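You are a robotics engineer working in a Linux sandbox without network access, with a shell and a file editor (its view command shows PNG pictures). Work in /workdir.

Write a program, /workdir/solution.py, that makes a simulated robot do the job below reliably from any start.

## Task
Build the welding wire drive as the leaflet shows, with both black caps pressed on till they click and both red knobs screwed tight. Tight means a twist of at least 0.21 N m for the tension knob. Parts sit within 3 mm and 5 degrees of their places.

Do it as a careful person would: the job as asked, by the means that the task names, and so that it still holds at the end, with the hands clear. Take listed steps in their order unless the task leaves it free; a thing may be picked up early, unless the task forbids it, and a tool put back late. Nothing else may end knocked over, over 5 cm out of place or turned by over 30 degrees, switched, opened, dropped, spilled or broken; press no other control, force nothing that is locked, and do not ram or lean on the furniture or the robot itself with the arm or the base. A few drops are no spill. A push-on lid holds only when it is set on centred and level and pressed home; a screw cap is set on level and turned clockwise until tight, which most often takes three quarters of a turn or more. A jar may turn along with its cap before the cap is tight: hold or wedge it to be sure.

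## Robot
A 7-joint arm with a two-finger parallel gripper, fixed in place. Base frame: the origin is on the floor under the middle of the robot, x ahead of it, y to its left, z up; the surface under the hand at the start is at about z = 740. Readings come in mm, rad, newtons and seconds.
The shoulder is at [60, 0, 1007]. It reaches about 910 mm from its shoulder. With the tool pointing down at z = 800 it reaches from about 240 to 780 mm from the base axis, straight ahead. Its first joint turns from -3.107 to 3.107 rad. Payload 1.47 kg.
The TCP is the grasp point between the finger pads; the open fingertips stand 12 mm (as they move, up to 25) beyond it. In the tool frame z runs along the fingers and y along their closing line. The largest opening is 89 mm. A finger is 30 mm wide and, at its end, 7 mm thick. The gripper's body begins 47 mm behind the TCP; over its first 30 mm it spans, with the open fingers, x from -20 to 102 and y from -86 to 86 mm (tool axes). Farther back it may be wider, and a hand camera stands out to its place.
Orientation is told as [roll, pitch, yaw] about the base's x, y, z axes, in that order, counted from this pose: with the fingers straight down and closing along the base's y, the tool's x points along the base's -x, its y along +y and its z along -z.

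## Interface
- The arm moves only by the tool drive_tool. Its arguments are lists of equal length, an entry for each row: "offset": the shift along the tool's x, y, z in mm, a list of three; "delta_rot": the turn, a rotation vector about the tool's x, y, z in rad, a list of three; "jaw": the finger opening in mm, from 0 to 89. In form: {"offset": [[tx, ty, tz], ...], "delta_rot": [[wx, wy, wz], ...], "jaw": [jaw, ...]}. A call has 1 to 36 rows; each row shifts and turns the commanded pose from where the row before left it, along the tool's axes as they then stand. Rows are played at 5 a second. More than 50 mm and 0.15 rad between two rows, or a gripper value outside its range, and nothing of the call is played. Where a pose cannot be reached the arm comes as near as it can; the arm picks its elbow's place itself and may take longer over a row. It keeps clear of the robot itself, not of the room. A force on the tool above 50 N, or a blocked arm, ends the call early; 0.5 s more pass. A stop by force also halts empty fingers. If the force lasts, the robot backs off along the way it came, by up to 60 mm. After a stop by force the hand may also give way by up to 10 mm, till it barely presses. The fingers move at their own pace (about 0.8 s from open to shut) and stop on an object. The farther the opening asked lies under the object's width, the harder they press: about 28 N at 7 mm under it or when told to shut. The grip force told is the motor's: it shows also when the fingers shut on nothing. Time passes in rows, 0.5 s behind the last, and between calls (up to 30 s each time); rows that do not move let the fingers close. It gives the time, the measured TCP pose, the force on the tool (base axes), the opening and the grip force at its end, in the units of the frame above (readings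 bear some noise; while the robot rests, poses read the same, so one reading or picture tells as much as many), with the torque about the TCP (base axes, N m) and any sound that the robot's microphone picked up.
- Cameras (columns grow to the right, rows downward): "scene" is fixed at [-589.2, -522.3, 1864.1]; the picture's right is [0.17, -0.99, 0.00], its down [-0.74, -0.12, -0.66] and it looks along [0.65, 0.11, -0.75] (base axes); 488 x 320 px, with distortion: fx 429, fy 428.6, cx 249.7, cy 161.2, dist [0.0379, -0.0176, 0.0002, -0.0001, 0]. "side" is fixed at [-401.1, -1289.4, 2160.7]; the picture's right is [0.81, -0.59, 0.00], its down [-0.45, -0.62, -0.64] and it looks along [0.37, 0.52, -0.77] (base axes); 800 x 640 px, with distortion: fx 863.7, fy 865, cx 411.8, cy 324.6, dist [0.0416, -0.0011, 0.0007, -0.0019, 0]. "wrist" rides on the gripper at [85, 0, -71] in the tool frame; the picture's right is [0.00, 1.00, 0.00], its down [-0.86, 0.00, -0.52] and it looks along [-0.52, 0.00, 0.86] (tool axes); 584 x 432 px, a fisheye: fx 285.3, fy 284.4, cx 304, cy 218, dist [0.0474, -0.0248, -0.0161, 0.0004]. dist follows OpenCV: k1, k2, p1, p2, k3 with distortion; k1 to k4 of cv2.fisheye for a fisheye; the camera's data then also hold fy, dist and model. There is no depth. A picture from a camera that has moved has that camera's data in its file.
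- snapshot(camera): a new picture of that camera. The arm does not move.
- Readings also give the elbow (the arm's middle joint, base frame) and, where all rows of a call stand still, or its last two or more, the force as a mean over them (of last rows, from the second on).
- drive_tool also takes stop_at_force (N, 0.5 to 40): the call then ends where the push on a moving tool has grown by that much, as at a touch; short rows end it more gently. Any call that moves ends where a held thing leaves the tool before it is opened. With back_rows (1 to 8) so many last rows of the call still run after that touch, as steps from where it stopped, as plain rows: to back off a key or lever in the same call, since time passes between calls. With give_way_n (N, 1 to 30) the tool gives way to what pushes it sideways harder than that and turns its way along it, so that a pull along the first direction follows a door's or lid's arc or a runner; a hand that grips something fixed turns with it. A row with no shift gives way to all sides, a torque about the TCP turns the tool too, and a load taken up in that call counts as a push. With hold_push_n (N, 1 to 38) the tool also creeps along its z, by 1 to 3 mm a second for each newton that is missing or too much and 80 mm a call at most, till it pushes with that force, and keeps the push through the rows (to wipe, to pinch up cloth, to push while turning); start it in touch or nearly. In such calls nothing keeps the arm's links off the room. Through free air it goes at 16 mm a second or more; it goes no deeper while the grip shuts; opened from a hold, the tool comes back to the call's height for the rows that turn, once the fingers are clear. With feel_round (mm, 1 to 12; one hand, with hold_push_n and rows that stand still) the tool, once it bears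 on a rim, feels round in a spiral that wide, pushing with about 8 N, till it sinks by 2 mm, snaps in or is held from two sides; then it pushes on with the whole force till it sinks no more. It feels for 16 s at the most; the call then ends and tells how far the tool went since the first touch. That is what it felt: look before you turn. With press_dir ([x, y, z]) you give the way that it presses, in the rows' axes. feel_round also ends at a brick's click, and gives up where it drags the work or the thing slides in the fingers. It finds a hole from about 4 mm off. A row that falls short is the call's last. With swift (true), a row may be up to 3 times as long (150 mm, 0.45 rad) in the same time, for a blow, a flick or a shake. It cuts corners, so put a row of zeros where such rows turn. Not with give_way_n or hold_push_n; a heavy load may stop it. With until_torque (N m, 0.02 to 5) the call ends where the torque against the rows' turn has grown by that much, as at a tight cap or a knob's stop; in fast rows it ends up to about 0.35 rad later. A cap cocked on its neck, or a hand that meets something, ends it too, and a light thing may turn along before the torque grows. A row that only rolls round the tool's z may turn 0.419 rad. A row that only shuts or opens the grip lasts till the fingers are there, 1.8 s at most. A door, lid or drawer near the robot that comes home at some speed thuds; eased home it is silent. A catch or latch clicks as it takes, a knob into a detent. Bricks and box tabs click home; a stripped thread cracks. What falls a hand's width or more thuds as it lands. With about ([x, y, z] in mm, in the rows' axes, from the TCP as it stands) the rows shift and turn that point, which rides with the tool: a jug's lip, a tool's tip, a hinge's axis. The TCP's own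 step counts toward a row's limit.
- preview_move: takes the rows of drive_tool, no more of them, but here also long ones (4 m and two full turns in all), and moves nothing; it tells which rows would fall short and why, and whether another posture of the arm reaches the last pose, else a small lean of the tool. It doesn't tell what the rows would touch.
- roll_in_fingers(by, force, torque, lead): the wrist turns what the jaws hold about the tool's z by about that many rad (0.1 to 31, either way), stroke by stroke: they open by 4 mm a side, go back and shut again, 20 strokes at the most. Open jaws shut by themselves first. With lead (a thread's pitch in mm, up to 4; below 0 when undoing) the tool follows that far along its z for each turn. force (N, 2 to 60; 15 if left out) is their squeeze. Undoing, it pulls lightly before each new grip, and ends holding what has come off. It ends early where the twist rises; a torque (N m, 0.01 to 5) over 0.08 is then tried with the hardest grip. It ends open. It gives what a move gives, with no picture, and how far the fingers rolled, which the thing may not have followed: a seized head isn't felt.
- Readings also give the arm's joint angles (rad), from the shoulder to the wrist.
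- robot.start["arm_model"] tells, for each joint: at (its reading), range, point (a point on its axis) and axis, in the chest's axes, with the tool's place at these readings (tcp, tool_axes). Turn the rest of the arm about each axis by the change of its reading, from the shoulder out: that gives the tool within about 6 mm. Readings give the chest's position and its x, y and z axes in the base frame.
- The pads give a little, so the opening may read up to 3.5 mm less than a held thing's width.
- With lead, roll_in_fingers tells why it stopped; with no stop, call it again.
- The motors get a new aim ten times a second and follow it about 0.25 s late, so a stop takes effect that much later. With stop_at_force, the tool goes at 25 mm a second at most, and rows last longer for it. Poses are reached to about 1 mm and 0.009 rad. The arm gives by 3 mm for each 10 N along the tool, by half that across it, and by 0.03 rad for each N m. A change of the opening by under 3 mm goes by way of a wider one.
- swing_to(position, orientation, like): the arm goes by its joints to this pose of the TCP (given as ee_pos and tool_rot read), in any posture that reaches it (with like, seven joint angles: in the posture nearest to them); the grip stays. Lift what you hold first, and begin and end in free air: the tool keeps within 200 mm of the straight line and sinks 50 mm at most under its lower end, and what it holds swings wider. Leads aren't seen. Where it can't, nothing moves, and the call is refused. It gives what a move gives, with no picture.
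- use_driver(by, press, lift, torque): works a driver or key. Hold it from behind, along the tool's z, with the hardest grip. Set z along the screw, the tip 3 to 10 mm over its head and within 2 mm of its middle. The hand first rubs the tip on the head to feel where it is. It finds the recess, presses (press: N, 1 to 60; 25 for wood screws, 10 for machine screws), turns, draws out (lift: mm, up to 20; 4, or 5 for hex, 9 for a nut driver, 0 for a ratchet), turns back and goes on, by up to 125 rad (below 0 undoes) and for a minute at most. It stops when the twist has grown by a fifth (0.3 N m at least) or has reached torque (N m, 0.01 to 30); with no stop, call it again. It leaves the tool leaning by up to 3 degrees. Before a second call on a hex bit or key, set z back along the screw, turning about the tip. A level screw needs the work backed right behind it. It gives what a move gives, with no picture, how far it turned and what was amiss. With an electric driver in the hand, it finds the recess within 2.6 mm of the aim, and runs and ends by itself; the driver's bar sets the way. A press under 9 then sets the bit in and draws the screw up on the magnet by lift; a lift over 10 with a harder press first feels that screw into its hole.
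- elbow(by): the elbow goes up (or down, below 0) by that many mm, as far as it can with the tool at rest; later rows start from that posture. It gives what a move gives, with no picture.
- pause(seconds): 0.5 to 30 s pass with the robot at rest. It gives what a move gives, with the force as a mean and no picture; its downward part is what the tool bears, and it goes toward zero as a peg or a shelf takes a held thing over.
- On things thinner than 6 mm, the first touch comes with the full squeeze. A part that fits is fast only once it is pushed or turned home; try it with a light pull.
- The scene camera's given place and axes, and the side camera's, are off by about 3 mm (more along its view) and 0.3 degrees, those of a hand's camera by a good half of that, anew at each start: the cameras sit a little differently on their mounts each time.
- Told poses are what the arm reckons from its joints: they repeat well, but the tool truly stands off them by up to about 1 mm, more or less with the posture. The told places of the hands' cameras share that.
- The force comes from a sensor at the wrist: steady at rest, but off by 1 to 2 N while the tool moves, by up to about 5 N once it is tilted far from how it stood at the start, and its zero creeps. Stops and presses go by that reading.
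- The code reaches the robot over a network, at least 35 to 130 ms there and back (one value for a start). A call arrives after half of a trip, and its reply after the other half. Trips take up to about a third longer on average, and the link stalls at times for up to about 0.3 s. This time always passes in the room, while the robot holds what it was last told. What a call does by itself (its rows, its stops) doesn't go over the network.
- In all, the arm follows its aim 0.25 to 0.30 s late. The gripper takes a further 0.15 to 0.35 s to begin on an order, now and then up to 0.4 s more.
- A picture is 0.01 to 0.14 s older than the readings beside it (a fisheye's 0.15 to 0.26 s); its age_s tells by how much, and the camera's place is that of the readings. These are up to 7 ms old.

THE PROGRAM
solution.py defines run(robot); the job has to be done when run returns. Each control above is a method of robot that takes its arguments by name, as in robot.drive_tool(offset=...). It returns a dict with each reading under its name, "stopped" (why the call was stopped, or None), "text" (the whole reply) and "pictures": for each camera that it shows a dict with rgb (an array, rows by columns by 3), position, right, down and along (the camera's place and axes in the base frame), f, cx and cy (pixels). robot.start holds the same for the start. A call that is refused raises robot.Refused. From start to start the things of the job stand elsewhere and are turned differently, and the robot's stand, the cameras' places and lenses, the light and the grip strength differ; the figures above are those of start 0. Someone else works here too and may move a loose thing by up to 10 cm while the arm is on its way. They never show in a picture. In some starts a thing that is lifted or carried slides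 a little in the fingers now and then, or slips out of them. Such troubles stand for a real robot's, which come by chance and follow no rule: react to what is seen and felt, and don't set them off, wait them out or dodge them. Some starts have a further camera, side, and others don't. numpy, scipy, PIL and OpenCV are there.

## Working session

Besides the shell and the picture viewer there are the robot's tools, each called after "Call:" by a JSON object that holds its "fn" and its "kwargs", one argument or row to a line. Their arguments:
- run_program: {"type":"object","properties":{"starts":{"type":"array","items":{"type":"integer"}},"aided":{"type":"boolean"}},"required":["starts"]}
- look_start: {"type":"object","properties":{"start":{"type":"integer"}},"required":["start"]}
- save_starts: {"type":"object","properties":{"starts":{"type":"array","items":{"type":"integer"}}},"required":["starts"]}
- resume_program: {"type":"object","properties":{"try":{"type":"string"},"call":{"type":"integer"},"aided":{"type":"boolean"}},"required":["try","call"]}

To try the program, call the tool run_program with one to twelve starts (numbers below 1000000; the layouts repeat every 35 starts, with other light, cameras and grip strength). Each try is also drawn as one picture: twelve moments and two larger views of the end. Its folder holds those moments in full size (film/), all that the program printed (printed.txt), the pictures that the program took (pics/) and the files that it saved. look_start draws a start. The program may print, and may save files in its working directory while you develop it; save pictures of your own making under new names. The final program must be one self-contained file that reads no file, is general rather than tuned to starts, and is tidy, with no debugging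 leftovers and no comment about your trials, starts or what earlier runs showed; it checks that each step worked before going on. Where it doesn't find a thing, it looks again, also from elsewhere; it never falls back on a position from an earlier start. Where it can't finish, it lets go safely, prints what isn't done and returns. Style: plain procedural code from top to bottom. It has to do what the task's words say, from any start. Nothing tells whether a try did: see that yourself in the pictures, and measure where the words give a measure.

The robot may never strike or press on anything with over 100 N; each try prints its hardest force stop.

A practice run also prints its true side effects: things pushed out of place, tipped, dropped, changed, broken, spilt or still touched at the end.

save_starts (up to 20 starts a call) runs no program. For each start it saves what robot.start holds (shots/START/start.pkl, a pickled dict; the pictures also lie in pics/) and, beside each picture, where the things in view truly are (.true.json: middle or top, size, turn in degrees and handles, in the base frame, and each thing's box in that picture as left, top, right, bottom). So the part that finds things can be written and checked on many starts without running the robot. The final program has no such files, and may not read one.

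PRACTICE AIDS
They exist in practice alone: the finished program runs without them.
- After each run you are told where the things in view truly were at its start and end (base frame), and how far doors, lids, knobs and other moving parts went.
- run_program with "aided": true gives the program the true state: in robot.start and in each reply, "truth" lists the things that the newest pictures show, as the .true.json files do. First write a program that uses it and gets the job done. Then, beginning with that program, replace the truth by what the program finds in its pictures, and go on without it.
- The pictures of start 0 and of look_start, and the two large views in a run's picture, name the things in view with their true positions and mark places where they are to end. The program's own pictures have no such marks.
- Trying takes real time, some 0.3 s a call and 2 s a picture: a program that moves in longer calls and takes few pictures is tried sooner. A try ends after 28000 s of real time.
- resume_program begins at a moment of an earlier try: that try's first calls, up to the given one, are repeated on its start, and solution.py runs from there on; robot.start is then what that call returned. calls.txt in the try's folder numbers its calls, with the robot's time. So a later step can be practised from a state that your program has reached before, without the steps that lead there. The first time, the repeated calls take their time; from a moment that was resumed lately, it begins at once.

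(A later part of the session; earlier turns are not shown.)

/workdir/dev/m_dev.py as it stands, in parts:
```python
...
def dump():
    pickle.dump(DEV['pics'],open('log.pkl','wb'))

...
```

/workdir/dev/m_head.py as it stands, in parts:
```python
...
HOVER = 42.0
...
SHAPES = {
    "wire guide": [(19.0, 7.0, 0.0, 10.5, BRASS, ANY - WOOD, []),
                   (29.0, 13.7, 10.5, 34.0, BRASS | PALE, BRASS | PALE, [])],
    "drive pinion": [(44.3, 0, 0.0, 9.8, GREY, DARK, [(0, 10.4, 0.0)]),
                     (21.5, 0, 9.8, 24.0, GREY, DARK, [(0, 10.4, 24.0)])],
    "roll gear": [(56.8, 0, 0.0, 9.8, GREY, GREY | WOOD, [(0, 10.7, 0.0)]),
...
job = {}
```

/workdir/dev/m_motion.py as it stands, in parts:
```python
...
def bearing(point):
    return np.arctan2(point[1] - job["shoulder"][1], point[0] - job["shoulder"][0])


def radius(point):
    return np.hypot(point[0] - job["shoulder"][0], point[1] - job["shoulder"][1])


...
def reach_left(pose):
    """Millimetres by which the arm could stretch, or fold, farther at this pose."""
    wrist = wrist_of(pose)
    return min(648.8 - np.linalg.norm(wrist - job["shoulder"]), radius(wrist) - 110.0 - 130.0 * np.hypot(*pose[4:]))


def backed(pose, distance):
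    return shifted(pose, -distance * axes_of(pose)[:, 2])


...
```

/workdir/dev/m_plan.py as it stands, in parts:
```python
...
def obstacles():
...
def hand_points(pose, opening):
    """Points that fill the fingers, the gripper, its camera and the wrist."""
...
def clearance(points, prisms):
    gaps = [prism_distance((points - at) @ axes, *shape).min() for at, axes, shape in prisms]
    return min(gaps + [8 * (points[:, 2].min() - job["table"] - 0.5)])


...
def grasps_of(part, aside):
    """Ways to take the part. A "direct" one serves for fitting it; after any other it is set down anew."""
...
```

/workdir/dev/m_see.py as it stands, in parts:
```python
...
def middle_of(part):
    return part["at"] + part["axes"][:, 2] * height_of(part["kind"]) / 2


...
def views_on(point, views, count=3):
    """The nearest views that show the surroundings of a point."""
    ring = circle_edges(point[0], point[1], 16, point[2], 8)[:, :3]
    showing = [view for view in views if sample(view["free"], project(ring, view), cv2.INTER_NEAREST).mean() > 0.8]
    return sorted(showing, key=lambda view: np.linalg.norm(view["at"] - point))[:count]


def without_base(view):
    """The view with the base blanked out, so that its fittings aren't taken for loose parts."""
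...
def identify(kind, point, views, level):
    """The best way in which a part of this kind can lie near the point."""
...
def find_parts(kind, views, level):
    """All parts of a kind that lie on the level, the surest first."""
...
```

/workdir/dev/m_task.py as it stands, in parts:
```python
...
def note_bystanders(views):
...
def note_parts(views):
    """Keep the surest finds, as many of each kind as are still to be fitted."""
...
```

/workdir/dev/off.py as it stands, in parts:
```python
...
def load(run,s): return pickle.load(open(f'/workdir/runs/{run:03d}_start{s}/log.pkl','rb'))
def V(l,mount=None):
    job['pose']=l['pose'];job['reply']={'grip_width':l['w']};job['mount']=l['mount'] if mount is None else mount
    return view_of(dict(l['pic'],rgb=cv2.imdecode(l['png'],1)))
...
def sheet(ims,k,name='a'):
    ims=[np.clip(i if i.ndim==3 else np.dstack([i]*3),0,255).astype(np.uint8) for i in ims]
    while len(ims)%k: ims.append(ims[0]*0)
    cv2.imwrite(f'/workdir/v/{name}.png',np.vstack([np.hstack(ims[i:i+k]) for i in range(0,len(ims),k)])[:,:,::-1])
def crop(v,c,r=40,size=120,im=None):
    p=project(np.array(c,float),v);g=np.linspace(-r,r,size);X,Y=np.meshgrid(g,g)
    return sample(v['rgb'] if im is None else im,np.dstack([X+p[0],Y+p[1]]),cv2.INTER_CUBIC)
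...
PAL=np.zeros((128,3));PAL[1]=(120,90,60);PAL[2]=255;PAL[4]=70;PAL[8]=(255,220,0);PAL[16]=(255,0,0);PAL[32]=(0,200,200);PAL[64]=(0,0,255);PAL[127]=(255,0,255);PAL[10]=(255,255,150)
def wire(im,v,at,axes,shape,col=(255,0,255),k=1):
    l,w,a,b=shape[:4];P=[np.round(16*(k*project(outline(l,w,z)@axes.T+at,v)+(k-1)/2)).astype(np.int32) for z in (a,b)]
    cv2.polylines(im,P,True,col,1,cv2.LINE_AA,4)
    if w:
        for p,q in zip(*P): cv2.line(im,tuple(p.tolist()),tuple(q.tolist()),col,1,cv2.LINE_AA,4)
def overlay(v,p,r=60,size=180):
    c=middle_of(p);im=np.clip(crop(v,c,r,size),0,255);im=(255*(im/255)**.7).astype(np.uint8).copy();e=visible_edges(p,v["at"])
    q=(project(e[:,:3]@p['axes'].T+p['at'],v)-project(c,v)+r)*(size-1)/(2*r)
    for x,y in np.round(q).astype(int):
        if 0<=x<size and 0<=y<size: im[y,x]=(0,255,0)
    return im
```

```bash
cd /workdir && cat dev/m_cam.py dev/m_see.py
```

```text
# ---------------------------------------------------------------- the hand's camera

def mounted(view, mount):
    """The view with the camera placed by the hand's pose and a correction: shift, turn, focal length."""
    hand = axes_of(view["pose"])
    return dict(view, at=view["pose"][:3] + hand @ (CAMERA + CAMERA_AXES @ mount[:3]),
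                axes=hand @ CAMERA_AXES @ turn(mount[3:6]), focal=view["told_focal"] * (1 + mount[6]))


def view_of(picture):
    view = mounted({"pose": job["pose"].copy(), "opening": job["reply"]["grip_width"],
                    "rgb": np.asarray(picture["rgb"], np.float32), "dist": np.array(picture["dist"], float),
                    "told_focal": np.array([picture["f"], picture["fy"]], float),
                    "middle": np.array([picture["cx"], picture["cy"]], float)}, job["mount"])
    view["free"] = free_pixels(view)
    view["colours"] = colour_classes(view)
    return view


def look():
    reply = job["robot"].snapshot(camera="wrist")
    keep(reply)#DEV
    return view_of(reply["pictures"]["wrist"])


def project(points, view):
    local = (points - view["at"]) @ view["axes"]
    aside = np.hypot(local[..., 0], local[..., 1]) + 1e-9
    angle = np.arctan2(aside, local[..., 2])
    k, square = view["dist"], np.minimum(angle, 1.25) ** 2
    bent = angle * (1 + square * (k[0] + square * (k[1] + square * (k[2] + square * k[3]))))
    return local[..., :2] * (bent / aside)[..., None] * view["focal"] + view["middle"]


def rays(pixels, view):
    flat = (pixels - view["middle"]) / view["focal"]
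    bent = np.hypot(flat[..., 0], flat[..., 1]) + 1e-9
    k, angle = view["dist"], bent
    for _ in range(8):
        square = np.minimum(angle, 1.25) ** 2
        angle = bent / (1 + square * (k[0] + square * (k[1] + square * (k[2] + square * k[3]))))
    local = np.concatenate([flat * (np.sin(angle) / bent)[..., None], np.cos(angle)[..., None]], axis=-1)
    return local @ view["axes"].T


def sample(image, pixels, method=cv2.INTER_LINEAR):
    pixels = pixels.astype(np.float32)
    if pixels.ndim == 2:
        return sample(image, pixels[:, None], method)[:, 0]
    return cv2.remap(image, pixels[..., 0], pixels[..., 1], method)


def box_points(xs, ys, zs, counts=(2, 2, 2)):
    lines = [np.linspace(*span, count) for span, count in zip((xs, ys, zs), counts)]
    return np.stack(np.meshgrid(*lines), axis=-1).reshape(-1, 3)


def free_pixels(view):
    """1 where the picture shows the room, 0 on the hand and outside the lens's circle."""
    free = np.zeros(view["rgb"].shape[:2], np.uint8)
    cv2.circle(free, tuple(int(c) for c in view["middle"]), int(1.01 * view["focal"][0]), 1, -1)
    free[:2], free[-2:], free[:, :2], free[:, -2:] = 0, 0, 0, 0
    half, tip = view["opening"] / 2, tip_length(view["opening"])
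    boxes = [box_points((-20, 40), (-62, 62), (-62, -56), (2, 7, 2)), box_points((-20, 22), (-86, 86), (-60, -42), (2, 7, 2))]
    for side in (-1, 1):
        boxes.append(box_points((-15.8, 15.8), (side * (half - 0.3), side * (half + 9.5)), (tip - 45, tip + 1), (3, 2, 4)))
        boxes.append(box_points((-16, 18), (side * half, side * (half + 42)), (-60, tip - 39), (3, 3, 3)))
    for corners in boxes:
        pixels = project(corners @ axes_of(view["pose"]).T + view["pose"][:3], view)
        cv2.fillConvexPoly(free, cv2.convexHull(np.round(pixels).astype(np.int32)), 0)
    return free


def colour_classes(view):
    """One colour bit for each free pixel; the table's wood is the reference for cast and brightness."""
    red, green, blue = np.moveaxis(np.log(cv2.GaussianBlur(view["rgb"], (0, 0), 0.6) + 6.0), 2, 0)
    warm, cool = red - green, blue - green
    wood = (view["free"] > 0) & (warm > 0.08) & (warm < 0.45) & (cool < -0.17) & (cool > -0.65) & (green > 4.0)
    if wood.mean() > 0.08:
        job["wood"] = [np.median(channel[wood]) for channel in (warm, cool, green)]
    warm, cool, light = warm - job["wood"][0], cool - job["wood"][1], green - job["wood"][2]
    grey = cool - warm > 0.2
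    rules = [(view["free"] == 0, 0), (warm > 0.17 - 0.42 * np.minimum(cool, 0.3), RED),
             ((cool > 0.56) & (warm < -0.3), BLUE), (warm < -0.38, TEAL), (cool + warm < -0.2, BRASS),
             ((light < -1.0) | (grey & (light < -0.12)), DARK), (grey | (light > 0.4), PALE)]
    return np.select(*zip(*rules), default=WOOD).astype(np.uint8)


def edge_profiles(view, points, tangents, span):
    """Edge strength across each projected model edge, in half-pixel steps over +-span pixels."""
    pixels = project(points, view)
    along = project(points + 0.1 * tangents, view) - pixels
    along /= np.linalg.norm(along, axis=1, keepdims=True) + 1e-12
    across = np.c_[along[:, 1], -along[:, 0]]
    steps = np.arange(-span - 1.5, span + 1.51, 0.5)
    line = pixels[:, None] + across[:, None] * steps[None, :, None]
    colours = sum(sample(view["rgb"], line + k * along[:, None]) for k in (-1, 0, 1)) / 3
    slope = gaussian_filter1d(np.sqrt(colours + 8.0), 1.3, axis=1, order=1)
    free = sample(view["free"], line, cv2.INTER_NEAREST)
    strength = 2 * np.linalg.norm(slope, axis=2) * free
    return pixels, across, steps, strength, free[:, len(steps) // 2] > 0


def find_edges(view, points, tangents, span, least=0.25):
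    """For each model edge point: the picture's edge near it, its normal, and whether there is one."""
    pixels, across, steps, strength, free = edge_profiles(view, points, tangents, span)
    before, here, after = strength[:, 2:-4], strength[:, 3:-3], strength[:, 4:-2]
    steps = steps[3:-3]
    peaks = np.where((here >= before) & (here >= after) & (before > 0) & (after > 0), here, 0.0)
    best = (np.arange(len(points)), (np.sqrt(peaks) * np.exp(-0.5 * (steps / span) ** 2)).argmax(axis=1))
    curve = np.minimum(before[best] - 2 * here[best] + after[best], -1e-9)
    shift = steps[best[1]] + 0.5 * np.clip(0.5 * (before[best] - after[best]) / curve, -1, 1)
    return pixels + across * shift[:, None], across, free & (peaks[best] > least), free


def fit_edges(scene, start, spread, spans, least=0.25):
    """Adjust parameters till model edges lie on picture edges.

    scene(parameters, fixed) lists (view, points, tangents), choosing its points as at the parameters
    `fixed`. The spread holds each parameter near its start. Gives the parameters and the share of
    the visible model edges that were found.
    """
    start, spread = np.array(start, float), np.array(spread, float)
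    values, share = start.copy(), 0.0
    for span in spans:
        fixed = values.copy()
        found = [find_edges(view, points, tangents, span, least) for view, points, tangents in scene(fixed, fixed)]

        def misfit(trial):
            return np.concatenate([((project(points, view) - edge) * across).sum(axis=1)[good]
                                   for (view, points, _), (edge, across, good, _) in zip(scene(trial, fixed), found)])

        error = misfit(values)
        slopes = np.stack([(misfit(values + 1e-3 * step) - error) * 1e3 for step in np.diag(spread)], axis=1)
        change = np.zeros(len(values))
        for softness in (0.7, 0.4, 0.25, 0.2):
            weights = 1 / (1 + ((error + slopes @ change) / (softness * span)) ** 2) ** 2
            weighted = slopes.T * weights
            change = -np.linalg.solve(weighted @ slopes + np.eye(len(values)),
                                      weighted @ error + (values - start) / spread)
        values = values + change * spread
        share = (np.abs(error + slopes @ change) < 0.9).sum() / max(sum(f[3].sum() for f in found), 12)
    return values, share


def rectangle_edges(x, y, length, width, z, step):
    corners = np.array([[-1, -1], [1, -1], [1, 1], [-1, 1], [-1, -1]]) * [length / 2, width / 2] + [x, y]
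    rows = []
    for a, b in zip(corners, corners[1:]):
        size = np.linalg.norm(b - a)
        for distance in np.linspace(1.5, size - 1.5, max(int(size / step), 3)):
            rows.append(np.r_[a + (b - a) * distance / size, z, (b - a) / size, 0.0])
    return np.array(rows)


def circle_edges(x, y, size, z, count):
    angles = np.arange(count) * 2 * np.pi / count
    cos, sin = np.cos(angles), np.sin(angles)
    return np.c_[x + size * cos, y + size * sin, np.full(count, z), -sin, cos, np.zeros(count)]


def plate_edges(slots=True):
    """Points and tangents of the plate's outline, label, bolts and slots."""
    outline = rectangle_edges(0, 0, 249.0, 149.3, 0, 7)
    x, y = outline[:, 0], outline[:, 1]
    hidden = ((y > 70) & (x > 40) & (x < 110)) | ((x > 120) & (np.abs(y) < 30))
    edges = [outline[~hidden], rectangle_edges(-99.95, -57.8, 40.2, 20.3, 0.4, 4)]
    edges += [circle_edges(x, y, 3.9, 0.7, 12) for x, y in ((112.8, -63.9), (112.8, 63.9), (-112.8, 63.9))]
    if slots:
        edges += [rectangle_edges(x, 0, 20.9, 8.8, 0, 2.5) for x in (0, -99.85)]
    return np.vstack(edges)


def on_base(local, base=None):
    base = job["base"] if base is None else base
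    return np.asarray(local, float) @ turn_z(base[3]).T + base[:3]


def fit_base(views, base, spread, spans, slots=True):
    """Fit the base's place and heading, and with eleven spreads also the camera's mount."""
    edges = plate_edges(slots)

    def scene(values, _):
        points, tangents = on_base(edges[:, :3], values), edges[:, 3:] @ turn_z(values[3]).T
        return [(mounted(view, values[4:]) if len(values) > 4 else view, points, tangents) for view in views]

    return fit_edges(scene, np.r_[base, job["mount"]][:len(spread)], spread, spans)


# ---------------------------------------------------------------- parts in pictures
# A part is {"kind", "at", "axes"}: its bottom centre and its own axes in the base frame.

def part_at(kind, at, axes):
    return {"kind": kind, "at": np.array(at, float), "axes": axes}


def height_of(kind):
    return SHAPES[kind][-1][3]


def is_round(kind):
    return SHAPES[kind][-1][1] == 0


def middle_of(part):
    return part["at"] + part["axes"][:, 2] * height_of(part["kind"]) / 2


def nudged(part, change, axes=np.eye(3)):
    """The part shifted, and turned about its middle, along the given axes."""
    turned = turn(axes @ change[3:]) @ part["axes"]
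    return part_at(part["kind"], middle_of(part) + axes @ change[:3] - turned[:, 2] * height_of(part["kind"]) / 2, turned)


def outline(length, width, z, x=0.0):
    if width:
        return np.array([[-1, -1, 1], [1, -1, 1], [1, 1, 1], [-1, 1, 1]]) * [length / 2, width / 2, z] + [x, 0, 0]
    return circle_edges(x, 0, length / 2, z, 28)[:, :3]


def corners_of(part):
    local = [outline(length, width, z) for length, width, *rest in SHAPES[part["kind"]] for z in rest[:2]]
    return np.vstack(local) @ part["axes"].T + part["at"]


def resting(kind, middle, axes, level):
    """The part with its middle over a point and its lowest corner on a level."""
    part = part_at(kind, np.r_[middle[:2], 0.0] - axes[:, 2] * height_of(kind) / 2, axes)
    part["at"][2] += level - corners_of(part)[:, 2].min()
    return part


def ways_to_rest(kind):
    """Axes in which the part can lie: for each face, a list in steps of heading."""
    quarter = np.pi / 2
    tips = {"wire guide": [(0, 0), (quarter, 0), (0, quarter), (np.pi, 0)], "feed roll": [(0, 0), (quarter, 0)],
            "pressure arm": [(0, 0), (np.pi, 0)]}.get(kind, [(0, 0), (quarter, 0), (np.pi, 0)])
    return [[turn_z(i * np.pi / 12) @ turn(tip + (0,)) for i in range(1 if is_round(kind) and quarter not in tip else 24)]
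            for tip in tips]


def likeness(part, views):
    """How well the part's drawn silhouette covers a patch of its colours, from 0 to 1."""
    hits, own, total = 0.0, 0.0, 0.0
    for view in views:
        eye = (view["at"] - part["at"]) @ part["axes"]
        pixels = project(corners_of(part), view)
        margin = 0.15 * np.ptp(pixels, axis=0).max() + 2
        low = np.clip(pixels.min(axis=0) - margin, 0, view["free"].shape[::-1]).astype(int)
        high = np.clip(pixels.max(axis=0) + margin + 1, 0, view["free"].shape[::-1]).astype(int)
        if (high - low).min() < 4:
            continue
        seen = view["colours"][low[1]:high[1], low[0]:high[0]].repeat(2, axis=0).repeat(2, axis=1)
        drawn = np.zeros_like(seen)
        for length, width, bottom, top, end, side, holes in sorted(SHAPES[part["kind"]], key=lambda s: -abs(np.clip(eye[2], *s[2:4]) - eye[2])):
            faces = [(np.vstack([outline(length, width, bottom), outline(length, width, top)]), side)]
            near = np.clip(eye[2], bottom, top)
            if near != eye[2]:
                faces += [(outline(length, width, near), end)]
                faces += [(outline(size, 0, z, x), ANY if size < 20 else ANY - PALE) for x, size, z in holes if z == near]
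            for points, colour in faces:
                pixels = 2 * (project(points @ part["axes"].T + part["at"], view) - low) + 0.5
                cv2.fillConvexPoly(drawn, cv2.convexHull(np.round(16 * pixels).astype(np.int32)), colour, shift=4)
        inside = (drawn > 0) & (drawn < ANY) & (seen > 0)
        hits += np.count_nonzero(inside & (drawn & seen > 0))
        own += np.count_nonzero(inside & (seen & COLOURS[part["kind"]] > 0))
        total += np.count_nonzero(inside) + np.count_nonzero((drawn == 0) & (seen & COLOURS[part["kind"]] > 0))
    return min(hits, 4 * own) / (total + 40.0)


def climb(part, views, steps, axes=np.eye(3)):
    """Nudge the part in ever smaller steps while its likeness grows."""
    best = likeness(part, views)
    for scale in (1.0, 0.5, 0.25):
        for _ in range(6):
            before = best
            for step in np.vstack([np.diag(steps), -np.diag(steps)]) * scale:
                trial = nudged(part, step, axes)
                score = likeness(trial, views) if step.any() else 0.0
                if score > best:
                    part, best = trial, score
            if best == before:
                break
    return dict(part, score=best)


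def prism_distance(local, length, width, bottom, top):
    """About how far points lie outside a prism; below 0 inside it."""
    x, y, z = np.moveaxis(local, -1, 0)
    if width:
        x, y = np.abs(x) - length / 2, np.abs(y) - width / 2
        aside = np.where((x > 0) & (y > 0), np.hypot(x, y), np.maximum(x, y))
    else:
        aside = np.hypot(x, y) - length / 2
    return np.maximum(aside, np.maximum(bottom - z, z - top))


def visible_edges(part, viewpoint):
    """Points and tangents, in the part's own frame, of the edges that show from a viewpoint."""
    eye = (viewpoint - part["at"]) @ part["axes"]
    edges = []
    for length, width, bottom, top, _, side, holes in SHAPES[part["kind"]]:
        for z in (bottom, top) if side != ANY else (top if eye[2] > bottom else bottom,):
            edges.append(rectangle_edges(0, 0, length, width, z, 1.5) if width else circle_edges(0, 0, length / 2, z, int(2 * length)))
        edges += [circle_edges(x, 0, size / 2, z, int(2 * size)) for x, size, z in holes if x or not width]
        opening = np.arccos(min(length / 2 / np.hypot(*eye[:2]), 1.0))
        flanks = [turn_z(np.arctan2(eye[1], eye[0]) + k * opening)[:, 0] * length / 2 for k in (-1, 1)]
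        for foot in [] if side == ANY else outline(length, width, 0) if width else flanks:
            edges.append([np.r_[foot[:2], z, UP] for z in np.arange(bottom + 1.5, top - 1, 2.0)])
    edges = np.vstack(edges)
    sights = eye - edges[:, :3]
    sights /= np.linalg.norm(sights, axis=1, keepdims=True)
    lines = edges[:, None, :3] + sights[:, None] * np.geomspace(0.6, 70, 30)[:, None]
    return edges[np.min([prism_distance(lines, *shape[:4]).min(axis=1) for shape in SHAPES[part["kind"]]], axis=0) > -0.1]


def fit_part(part, views, spread, spans, axes=np.eye(3)):
    """Lay the part's edges on the pictures' edges; "share" tells how many of them were found."""
    chosen = {}

    def scene(values, fixed):
        if fixed.tobytes() not in chosen:
            chosen[fixed.tobytes()] = [visible_edges(nudged(part, fixed, axes), view["at"]) for view in views]
        trial = nudged(part, values, axes)
        return [(view, edges[:, :3] @ trial["axes"].T + trial["at"], edges[:, 3:] @ trial["axes"].T)
                for view, edges in zip(views, chosen[fixed.tobytes()])]

    change, share = fit_edges(scene, np.zeros(6), np.maximum(spread, 1e-4), spans, 0.15)
    fitted = nudged(part, change, axes)
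    return dict(fitted, share=share, score=likeness(fitted, views))


def views_on(point, views, count=3):
    """The nearest views that show the surroundings of a point."""
    ring = circle_edges(point[0], point[1], 16, point[2], 8)[:, :3]
    showing = [view for view in views if sample(view["free"], project(ring, view), cv2.INTER_NEAREST).mean() > 0.8]
    return sorted(showing, key=lambda view: np.linalg.norm(view["at"] - point))[:count]


def without_base(view):
    """The view with the base blanked out, so that its fittings aren't taken for loose parts."""
    free = view["free"].copy()
    for x, y, length, width, bottom, top in BASE_PRISMS:
        rim = np.vstack([rectangle_edges(x, y, length + 3, (width or length) + 3, z, 10) for z in (bottom, top)])
        pixels = project(on_base(rim[:, :3]), view)
        cv2.fillConvexPoly(free, cv2.convexHull(np.round(pixels).astype(np.int32)), 0)
    return dict(view, free=free, colours=view["colours"] * free)


def identify(kind, point, views, level):
    """The best way in which a part of this kind can lie near the point."""
    tried = []
    for ways in ways_to_rest(kind):
        rough = max((resting(kind, point, axes, level) for axes in ways), key=lambda part: likeness(part, views))
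        part = climb(rough, views, [4, 4, 0, 0, 0, 0.2 * (len(ways) > 1)])
        if part["score"] < 0.3 and not tried:
            break
        tried.append(fit_part(part, views, [3, 3, 0.5, 0, 0, 0.2 * (len(ways) > 1)], (3, 2)))
    return max(tried, key=merit, default=None)


def merit(part):
    return part["score"] + 0.5 * part["share"] + 0.06 * (part["axes"][2, 2] > 0.9)


# ---------------------------------------------------------------- the table seen from above

def map_points(z):
    line = (np.arange(CELLS) - CELLS / 2) * CELL
    return np.dstack(np.meshgrid(line + job["shoulder"][0], line + job["shoulder"][1]) + (np.full((CELLS, CELLS), z),))


def chart(views, z):
    """Each view's colour classes, laid on the level z, with a weight that favours steep sight."""
    points, layers = map_points(z), []
    for view in views:
        colours = sample(view["colours"], project(points, view), cv2.INTER_NEAREST)
        steep = (view["at"][2] - z) / np.linalg.norm(view["at"] - points, axis=2)
        layers.append((colours, ((colours > 0) * (steep > 0.45) * steep ** 4).astype(np.float32)))
    return layers


def share_of(colour, layers):
    return sum(weight * (colours & colour > 0) for colours, weight in layers) / (sum(w for _, w in layers) + 1e-4)


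def best_pattern(layers, patches, z):
    """Where and how turned a pattern of (colours, weight, x, y, length, width) patches fits best."""
    shares = {colour: share_of(colour, layers) for colour, *_ in patches}
    found = []
    for angle in np.radians(np.arange(0, 360, 4)):
        frame = np.c_[turn_z(angle)[:2, :2], (np.eye(2) - turn_z(angle)[:2, :2]) @ [CELLS / 2, CELLS / 2]]
        turned = {colour: cv2.warpAffine(share, frame, (CELLS, CELLS), flags=cv2.WARP_INVERSE_MAP | cv2.INTER_LINEAR)
                  for colour, share in shares.items()}
        score = sum(weight * np.roll(cv2.blur(turned[colour], (round(length / CELL) | 1, round(width / CELL) | 1)),
                                     (-round(y / CELL), -round(x / CELL)), axis=(0, 1))
                    for colour, weight, x, y, length, width in patches)
        _, top, _, cell = cv2.minMaxLoc(score)
        found.append((top, np.r_[(frame @ (cell + (1,)) - CELLS / 2) * CELL + job["shoulder"][:2], z, angle]))
    return max(found, key=lambda entry: entry[0])


def find_base(views):
    z = job["table"] + PLATE_HEIGHT
    patches = [(GREY, 0.3, 0, 0, 245, 145), (BRASS, 0.25, -100, -58, 38, 18), (DARK, 0.15, -5, 101, 95, 40),
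               (WOOD, 0.1, 0, -92, 245, 20), (WOOD, 0.1, -141, 0, 20, 145), (WOOD, 0.1, 141, 0, 20, 145)]
    return best_pattern(chart(views, z), patches, z)


def find_holder(views):
    z = job["table"] + 16.0
    patches = [(BLUE, 1.0, 0, 0, 138, 58), (BLUE, -1.0, 0, 0, 200, 120), (WOOD, 0.5, 0, 0, 200, 120)]
    return best_pattern(chart(views, z), patches, z)


def find_leaflet(views):
    """The middle of the leaflet's lower edge; the leaflet leans back toward its own y."""
    patches = [(GREY, 0.25, 0, 8, 414, 14), (GREY, 0.15, 0, 50, 380, 70), (WOOD, 0.4, 0, -8, 414, 14),
               (WOOD, 0.1, -228, 4, 24, 9), (WOOD, 0.1, 228, 4, 24, 9)]
    return best_pattern(chart(views, job["table"]), patches, job["table"])


def find_parts(kind, views, level):
    """All parts of a kind that lie on the level, the surest first."""
    z = level + 0.7 * height_of(kind)
    layers = chart(views, z)
    size = min(max(shape[0] for shape in SHAPES[kind]), 50) / CELL
    share = share_of(COLOURS[kind], layers)
    blob = cv2.GaussianBlur(share, (0, 0), 0.38 * size) - cv2.GaussianBlur(share, (0, 0), 0.8 * size)
    wood = cv2.GaussianBlur(share_of(WOOD, layers), (0, 0), 0.9 * size)
    peaks = (blob == cv2.dilate(blob, np.ones((9, 9)))) & (blob > 0.05) & (wood > 0.22)
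    spots = map_points(z)[peaks][np.argsort(-blob[peaks])]
    parts = []
    for spot in [spot for spot in spots if radius(spot) < 920][:14]:
        part = identify(kind, spot, views_on(spot, views), level)
        if part and all(np.linalg.norm(middle_of(part) - middle_of(other)) > 12 for other in parts):
            parts.append(part)
    return sorted(parts, key=merit, reverse=True)


def find_stray(kind, point, views, prisms):
    """A part that has come to rest anyhow near the point, as on the base or against something.

    Cells of the room that lie on an edge in all views vote for each place and turn of the part.
    """
    lines = [point[0] + CELL * np.arange(-60, 61), point[1] + CELL * np.arange(-60, 61), job["table"] + CELL * np.arange(-16, 56)]
    cells = np.stack(np.meshgrid(*lines, indexing="ij"), axis=-1).reshape(len(lines[0]), -1, 3)
    on_edge, in_colour = [], []
    for view in views:
        smooth = cv2.GaussianBlur(np.sqrt(view["rgb"] + 8.0), (0, 0), 0.8)
        slope = np.linalg.norm(np.dstack(np.gradient(smooth, axis=(0, 1))), axis=2)
        pixels = project(cells, view)
        on_edge.append(sample(np.where(view["free"] > 0, np.minimum(cv2.dilate(slope, None), 0.8), 0.3), pixels))
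        in_colour.append(sample(cv2.blur((view["colours"] & COLOURS[kind] > 0).astype(np.float32), (15, 15)), pixels))
    cells = cells.reshape(-1, 3).astype(np.float32)
    room = np.min([prism_distance((cells - at) @ axes, *shape) for at, axes, shape in prisms], axis=0)
    room = np.minimum(room, cells[:, 2] - job["table"])
    votes = np.sort(on_edge, axis=0)[:-1].mean(axis=0).ravel() * (room > 2.5) - (room < -3)
    colour = np.mean(in_colour, axis=0).ravel() * (room > 4)
    colour *= (np.abs(cells - np.r_[point[:2], job["table"]]) < [130, 130, 115]).all(axis=1)
    count = 170 if is_round(kind) else 1700
    places = np.argsort(-colour)[:min(np.count_nonzero(colour > 0.3), 16000000 // count)]
    guesses = []
    for i in range(count if len(places) else 0):
        axes = turn_z(2.4 * i) @ turn([np.arccos(1 - 2 * i / (count - 1)), 0, 0]) @ turn_z(1.3 * i)
        part = part_at(kind, -axes[:, 2] * height_of(kind) / 2, axes)
        edges = visible_edges(part, np.array([1.0, 1.0, 300.0]))[:, :3] @ axes.T + part["at"]
        shifts = np.round(edges[::len(edges) // 40 + 1] / CELL).astype(int) @ [len(lines[1]) * len(lines[2]), len(lines[2]), 1]
        score = sum(votes[places + shift] for shift in shifts) / len(shifts) + 0.1 * colour[places]
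        guesses.append(dict(part_at(kind, part["at"] + cells[places[score.argmax()]], axes), score=score.max()))
    guesses = sorted(guesses, key=lambda part: part["score"], reverse=True)[:200]
    guesses = sorted(guesses, key=lambda part: part["score"] + 0.5 * likeness(part, views), reverse=True)[:20]
    fitted = [fit_part(part, views, [5, 5, 5, 0.3, 0.3, 0.3], (5, 3, 2, 2)) for part in guesses]
    fitted = [part for part in fitted if clearance(corners_of(part) + 3 * UP, prisms) > -4 and part["share"] > 0.4]
    return max(fitted, key=lambda part: part["share"] + part["score"], default=None)
```

```bash
cd /workdir && cat dev/off.py dev/plan35.py dev/sub.py dev/rep.py; ls; ls runs 2>/dev/null | tail -5
```

```text
import pickle,glob,os,sys,time,json
for m in 'head motion cam see plan'.split():
    f=f'/workdir/dev/m_{m}.py'
    if os.path.exists(f): exec(compile(open(f).read(),f,'exec'))
np.set_printoptions(precision=2,suppress=True,linewidth=200)
VERB=[0]
def log(*a):
    if VERB[0]: print(*[round(float(x),2) if isinstance(x,(float,np.floating)) else x for x in a])
def trace(r): pass
def keep(p): pass
job.update(shoulder=np.array([60,0,1007.]),jaw=OPEN,mount=np.zeros(7),table=740.,gain=np.ones(3))
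def load(run,s): return pickle.load(open(f'/workdir/runs/{run:03d}_start{s}/log.pkl','rb'))
def V(l,mount=None):
    job['pose']=l['pose'];job['reply']={'grip_width':l['w']};job['mount']=l['mount'] if mount is None else mount
    return view_of(dict(l['pic'],rgb=cv2.imdecode(l['png'],1)))
def shot(s):
    st=pickle.load(open(f'/workdir/shots/{s}/start.pkl','rb'));note(st);job['mount']=np.zeros(7)
    T=json.load(open(glob.glob(f'/workdir/shots/{s}/pics/*wrist.true.json')[0]))
    return view_of(st['pictures']['wrist']),T
SHOTS=list(range(35))+[46,48,59,39,74,109,3504,3511,70024,700000,700001,700002,700003]
S10=[9,11,13,16,18,21,24,33]
def sheet(ims,k,name='a'):
    ims=[np.clip(i if i.ndim==3 else np.dstack([i]*3),0,255).astype(np.uint8) for i in ims]
    while len(ims)%k: ims.append(ims[0]*0)
    cv2.imwrite(f'/workdir/v/{name}.png',np.vstack([np.hstack(ims[i:i+k]) for i in range(0,len(ims),k)])[:,:,::-1])
def crop(v,c,r=40,size=120,im=None):
    p=project(np.array(c,float),v);g=np.linspace(-r,r,size);X,Y=np.meshgrid(g,g)
    return sample(v['rgb'] if im is None else im,np.dstack([X+p[0],Y+p[1]]),cv2.INTER_CUBIC)
job['wood']=[.19,-.29,4.9]
PAL=np.zeros((128,3));PAL[1]=(120,90,60);PAL[2]=255;PAL[4]=70;PAL[8]=(255,220,0);PAL[16]=(255,0,0);PAL[32]=(0,200,200);PAL[64]=(0,0,255);PAL[127]=(255,0,255);PAL[10]=(255,255,150)
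def wire(im,v,at,axes,shape,col=(255,0,255),k=1):
    l,w,a,b=shape[:4];P=[np.round(16*(k*project(outline(l,w,z)@axes.T+at,v)+(k-1)/2)).astype(np.int32) for z in (a,b)]
    cv2.polylines(im,P,True,col,1,cv2.LINE_AA,4)
    if w:
        for p,q in zip(*P): cv2.line(im,tuple(p.tolist()),tuple(q.tolist()),col,1,cv2.LINE_AA,4)
def overlay(v,p,r=60,size=180):
    c=middle_of(p);im=np.clip(crop(v,c,r,size),0,255);im=(255*(im/255)**.7).astype(np.uint8).copy();e=visible_edges(p,v["at"])
    q=(project(e[:,:3]@p['axes'].T+p['at'],v)-project(c,v)+r)*(size-1)/(2*r)
    for x,y in np.round(q).astype(int):
        if 0<=x<size and 0<=y<size: im[y,x]=(0,255,0)
    return im
exec(open('/workdir/dev/off.py').read());exec(open('/workdir/dev/m_task.py').read())
def show(p): return p['kind'],p['score'],p['share']
for a in sys.argv[1:]:
    r,s=map(int,a.split(':'));L=load(r,s);h=[l for l in L if l['tag'] in('pick_up','look_again')];vs=[V(l,h[0]['mount']) for l in L if l['tag']=='sweep' and l['n']<h[0]['n']];job.update(base=h[0]['base'],built=[],table=h[0]['table']);t0=time.time()
    note_bystanders(vs);vs=[without_base(v) for v in vs];note_parts(vs);job["bare"] = share_of(WOOD, chart(vs, job["table"])) > 0.5
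    o=[];n=len(job['parts']);mm=min(merit(p) for p in job['parts'])
    for st in STEPS:
        i=next((i for i,p in enumerate(job['parts']) if p['kind']==st[0]),None)
        if i is None: continue
        p=job['parts'].pop(i);g=best_grasp(p)
        if g['cost']>4: o.append('%.0f'%g['cost'])
        if not g['direct']:
            job['pose']=g['pose'];d=best_set_down(g);o[-1]+='(%s up%.0f r%.0f open %.0f lean %.2f spin %.1f>%.2f down %.0f)'%(p['kind'][-5:],p['axes'][2,2],radius(p['at']),g['opening'],np.hypot(*g['pose'][4:]),g['pose'][3]-bearing(g['pose']),np.hypot(*d['pose'][4:]),d['cost'])
        job['built'].append(st)
    print(s,n,round(mm,2),*o,round(time.time()-t0),'s')
def sub(f,a,b):
    f='/workdir/dev/m_'+f+'.py';s=open(f).read();assert s.count(a)>=1,(f,a);open(f,'w').write(s.replace(a,b))
def redef(f,name,new):
    import re
    f='/workdir/dev/m_'+f+'.py';s=open(f).read();m=re.search(r'^def '+name+r'\(.*?(?=^def |^# ---|\Z)',s,re.S|re.M);assert m,name
    open(f,'w').write(s[:m.start()]+(new.strip('\n')+'\n\n\n' if new else '')+s[m.end():])
import re,sys,glob,pickle,numpy as np
exec(open('/workdir/dev/off.py').read())
for d in sorted(glob.glob(f'/workdir/runs/{int(sys.argv[1]):03d}_*')):
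    t=open(d+'/log.txt').read();ev=[]
    for l in t.split('\n'):
        n=re.match(r'\[(\d+)\]|   \. (\d+)',l);n=n and (n[1] or n[2])
        if '=====' in l: kind=l.split("'")[1].split()[1]
        m=re.search(r'BLOCKED|EMPTY|DROPPED|hover None|STRAY None|STRAY|LETFALL|JAMMED|heard: [a-z, ]*(pop|crack|thud)|missing \[\'.*',l)
        if m: ev.append(f'{n}:{kind}:{m[0]}')
        if 'set down' in l: ev.append(f'{n}:{kind}:down')
        if 'stopped' in l and not re.search('touch|it sank|rose to the torque|left the tool',l): ev.append(f'{n}:{kind}:'+l.split('stopped')[1][:70])
        m=re.search(r'err \[(.*?)\]',l)
        if m and np.abs(np.array(m[1].split(),float)[:3]).max()>3: ev.append(f'{n}:err{np.array(m[1].split(),float)[:3].round()}')
        m=re.search(r'\]  held \[(.*?)\] (\S+)',l)
        if m and (abs(float(m[1].split()[0]))>1.3 or abs(float(m[2]))>2.5): ev.append(f'{n}:{kind}:held{np.array(m[1].split(),float).round(1)},{m[2]}')
    L=pickle.load(open(d+'/log.pkl','rb'));T=L[-1]['truth'];tr=''
    if T:
        b=[x for x in T if 'base' in x['name']][0];y=L[-1]['base'][3];b=np.r_[b['centre']-turn_z(y)@[12.5,26,7],y]
        e=[min([(round(np.linalg.norm(x['centre']-on_base(s[1],b)-UP*height_of(s[0])/2),1),x['tilt']) for x in T if x['name']==s[0]]+[(999,0)]) for s in STEPS];tr='true worst %s'%np.max(e,0)
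    print(d.split('_')[-1],'felt',t.count('FELT'),'snap',t.count('snap'),'tight',t.count('rose to the torque'),tr,'|',*ev)
__pycache__
dev
pics
runs
shots
solution.py
start0
v
012_start26
012_start29
012_start3
012_start31
012_start51
```

```bash
cd /workdir && cat > dev/t1.py <<'E'
exec(open('/workdir/dev/off.py').read());exec(open('/workdir/dev/m_task.py').read())
def show(p): return p['kind'],p['score'],p['share']
L=load(12,3);h=[l for l in L if l['tag'] in('pick_up','look_again')];vs=[V(l,h[0]['mount']) for l in L if l['tag']=='sweep' and l['n']<h[0]['n']];job.update(base=h[0]['base'],built=[],table=h[0]['table'])
note_bystanders(vs);vs0=vs;vs=[without_base(v) for v in vs];note_parts(vs)
G=[p for p in job['parts'] if p['kind']=='wire guide'];p=max(G,key=lambda p:radius(p['at']));job['parts']=[q for q in job['parts'] if q is not p]
print(p['at'],p['axes'][:,0],bearing(p['at']),job['bystanders'][1][0],job['bystanders'][1][1][:,0])
pr=obstacles();out=[]
for g in grasps_of(p,0):
    ps=[g['pose'],backed(g['pose'],HOVER)];r=min(reach_left(e) for e in ps)
    if r<-25: continue
    c=[min(clearance(hand_points(e,g['opening']),[q]) for e in ps) for q in pr];i=int(np.argmin(c))
    out.append((min(r-2,min(c)),r,min(c),i-len(pr),np.hypot(*g['pose'][4:]),g['pose'][3]-bearing(g['pose']),g['opening'],g['pose'][2]))
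for o in sorted(out,reverse=True)[:14]: print(np.array(o))
pickle.dump((p,job['parts'],job['bystanders'],job['base'],job['table']),open('/tmp/l3.pkl','wb'))
v=views_on(p['at'],vs0)[0];im=np.clip(v['rgb'],0,255).astype(np.uint8).copy()
for at,ax,sh in job['bystanders']: wire(im,v,at,ax,sh)
sheet([im],1)
E
python3 dev/t1.py; ls runs/012_start3 runs/012_start3/film
```

```text
[576.93 566.69 738.77] [0.48 0.88 0.  ] 0.8312834624227171 [749.59 394.1  704.38] [ 0.62 -0.79  0.  ]
[ -3.69 116.71  -3.69  -1.     1.08  -0.17  39.7  783.81]
[ -3.72 115.07  -3.72  -1.     1.08  -0.17  39.7  778.81]
[ -4.47 116.94  -4.47  -1.     0.92  -0.16  39.7  785.88]
[ -5.09 113.38  -5.09  -1.     1.08  -0.17  39.7  773.81]
[ -6.65 115.68  -6.65  -1.     0.92  -0.16  39.7  780.88]
[ -6.69 116.71  -6.69  -1.     1.08  -0.17  45.7  783.81]
[ -6.69 115.07  -6.69  -1.     1.08  -0.17  45.7  778.81]
[ -6.69 113.38  -6.69  -1.     1.08  -0.17  45.7  773.81]
[ -6.69 116.94  -6.69  -1.     0.92  -0.16  45.7  785.88]
[ -6.69 115.68  -6.69  -1.     0.92  -0.16  45.7  780.88]
[ -7.19 110.31  -7.19  -1.     0.8   -0.16  45.7  786.99]
[ -7.84 110.31  -7.84  -1.     0.8   -0.16  39.7  786.99]
[ -8.16 114.38  -8.16  -1.     0.92  -0.16  45.7  775.88]
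[ -8.82 114.38  -8.82  -1.     0.92  -0.16  39.7  775.88]
runs/012_start3:
calls.txt
film
film.png
log.pkl
log.txt
pics
printed.txt
solution.py

runs/012_start3/film:
00_0s.png
01_20s.png
02_33s.png
03_63s.png
04_84s.png
05_112s.png
06_127s.png
07_162s.png
08_203s.png
09_246s.png
10_274s.png
11_316s.png
```

View /workdir/v/a.png

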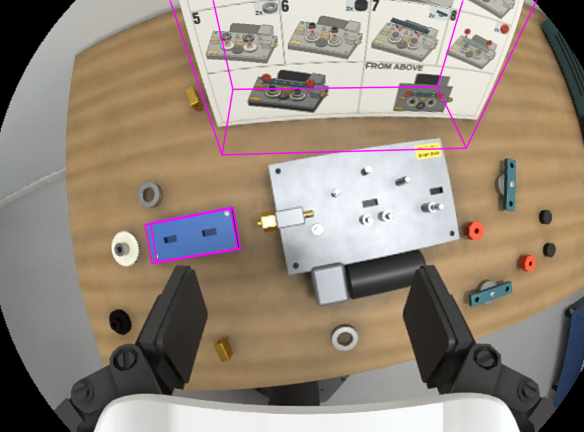

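```bash
cd /workdir && cat > dev/t1.py <<'E'
exec(open('/workdir/dev/off.py').read());exec(open('/workdir/dev/m_task.py').read())
def show(p): return p['kind'],p['score'],p['share']
L=load(12,29);h=[l for l in L if l['tag'] in('pick_up','look_again')];S=[l for l in L if l['tag']=='sweep' and l['n']<h[0]['n']];vs=[V(l,h[0]['mount']) for l in S];job.update(base=h[0]['base'],built=[],table=h[0]['table'])
note_bystanders(vs);vs0=vs;vs=[without_base(v) for v in vs];note_parts(vs)
T={tuple(np.round(t['centre'])):t for l in S for t in l['truth']}
ims=[]
for c,t in T.items():
    if t['name'] in SHAPES and min(np.linalg.norm(middle_of(p)-c) for p in job['parts'])>5:
        print(t['name'],c,radius(c),len(views_on(np.array(c),vs)))
        for p in find_parts(t['name'],vs,job['table']): print(middle_of(p),show(p),p['axes'][2])
        p=identify(t['name'],np.array(c),views_on(np.array(c),vs),job['table']);print(p and (middle_of(p),show(p),p['axes'][2]))
        for v in views_on(np.array(c),vs): ims+=[overlay(v,p,50,200),crop(v,c,50,200,PAL[v['colours']])]
if ims: sheet(ims,6)
E
python3 dev/t1.py
```

```text
feed roll (np.float64(393.0), np.float64(-205.0), np.float64(747.0)) 391.042197211503 3
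[ 775.43 -340.74  746.14] ('feed roll', np.float64(0.8767480445603224), np.float64(0.7615176151761518)) [ 0. -0.  1.]
[ 584.06 -189.42  746.53] ('feed roll', np.float64(0.8580581022865349), np.float64(0.5853658536585366)) [-0. -0.  1.]
[ 243.4  -412.65  746.42] ('feed roll', np.float64(0.5006715916722633), np.float64(0.6043360433604336)) [ 0. -0.  1.]
[ 171.45 -608.08  746.32] ('feed roll', np.float64(0.4817607273533651), np.float64(0.5826558265582655)) [-0.  0.  1.]
[ 296.71 -695.35  759.33] ('feed roll', np.float64(0.6402157164869029), np.float64(0.3794037940379404)) [ 0.  1. -0.]
[ 122.64 -536.04  759.33] ('feed roll', np.float64(0.5791818550020251), np.float64(0.3170731707317073)) [ 0.  1. -0.]
[ 712.18 -149.49  746.72] ('feed roll', np.float64(0.3902439024390244), np.float64(0.39295392953929537)) [-0. -0.  1.]
[ 479.78 -669.48  746.72] ('feed roll', np.float64(0.3556231003039514), np.float64(0.45528455284552843)) [0. 0. 1.]
[ 490.11 -238.55  746.68] ('feed roll', np.float64(0.393930918752622), np.float64(0.35772357723577236)) [-0. -0.  1.]
[ 659.5  -535.47  746.68] ('feed roll', np.float64(0.2958403282969595), np.float64(0.4173441734417344)) [ 0. -0.  1.]
(array([ 393.28, -205.25,  745.86]), ('feed roll', np.float64(0.8019650376419548), np.float64(0.986449864498645)), array([-0., -0.,  1.]))
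```

View /workdir/v/a.png

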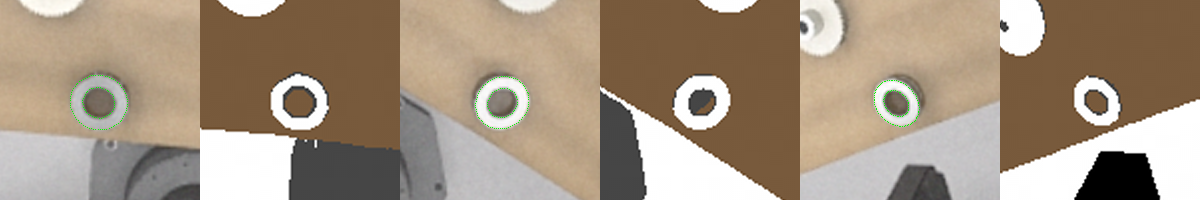

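```bash
cd /workdir && grep -n -E "found|missing" runs/012_start29/log.txt | cut -c1-150 | head -40
```

```text
46:[26]  found roll gear [ 481.2 -239.   751.8] up [ 0. -0.  1.] sc 0.97 sh 0.85 TRUE [-0.2 -0.   0.2] tilt 0
47:[26]  found tension knob [ 203.  -803.1  751.2] up [ 0. -0.  1.] sc 0.89 sh 0.89 TRUE [-0.   1.1  0.8] tilt 0
48:[26]  found tension knob [ 176.  -466.1  751.4] up [-0.  0.  1.] sc 0.90 sh 0.83 TRUE [-1.   0.1  0.6] tilt 0
49:[26]  found pressure arm [ 243.8 -412.5  750.8] up [0. 0. 1.] sc 0.86 sh 0.91 TRUE [-0.8  0.5  1.2] tilt 0
50:[26]  found pressure arm [ 171.5 -608.8  751.4] up [-0.  0.  1.] sc 0.88 sh 0.87 TRUE [0.5 0.8 0.6] tilt 0
51:[26]  found feed roll [ 393.3 -205.2  745.9] up [-0. -0.  1.] sc 0.80 sh 0.99 TRUE [-0.3  0.2  1.1] tilt 0
52:[26]  found roll cap [ 123.6 -534.5  747.7] up [0. 0. 1.] sc 0.80 sh 0.94 TRUE [-0.6  0.5  0.3] tilt 0
53:[26]  found feed roll [ 775.4 -340.7  746.1] up [ 0. -0.  1.] sc 0.88 sh 0.76 TRUE [-3.4  1.7  0.9] tilt 0
54:[26]  found wire guide [ 290.4 -307.8  756.1] up [-0.  0.  1.] sc 0.84 sh 0.78 TRUE [-0.4 -0.2  0.9] tilt 0
55:[26]  found roll gear [ 718.5 -156.1  751.8] up [0. 0. 1.] sc 0.94 sh 0.56 TRUE [-2.5  0.1  0.2] tilt 0
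56:[26]  found drive pinion [ 584.7 -188.7  751. ] up [-0.  0.  1.] sc 0.84 sh 0.72 TRUE [-0.7  0.7  1. ] tilt 0
57:[26]  found wire guide [ 601.5 -400.6  756.5] up [-0. -0.  1.] sc 0.80 sh 0.70 TRUE [-0.5 -0.4  0.5] tilt 0
58:[26]  found roll cap [ 297.1 -696.9  747.6] up [-0. -0.  1.] sc 0.72 sh 0.71 TRUE [-0.1  0.9  0.4] tilt 0
59:[26] missing []
446:[225]  found tension knob [ 203.  -802.1  751.4] up [-0.  0.  1.] sc 0.89 sh 0.92 TRUE [0.  0.1 0.6] tilt 0
447:[225]  found pressure arm [  70.7 -607.   751.1] up [ 0. -0.  1.] sc 0.86 sh 0.90 TRUE [ 0.3 -0.   0.9] tilt 0
448:[225]  found tension knob [ 175.6 -465.3  751.4] up [ 0. -0.  1.] sc 0.65 sh 0.80 TRUE [-0.6 -0.7  0.6] tilt 0
449:[225] missing []
```

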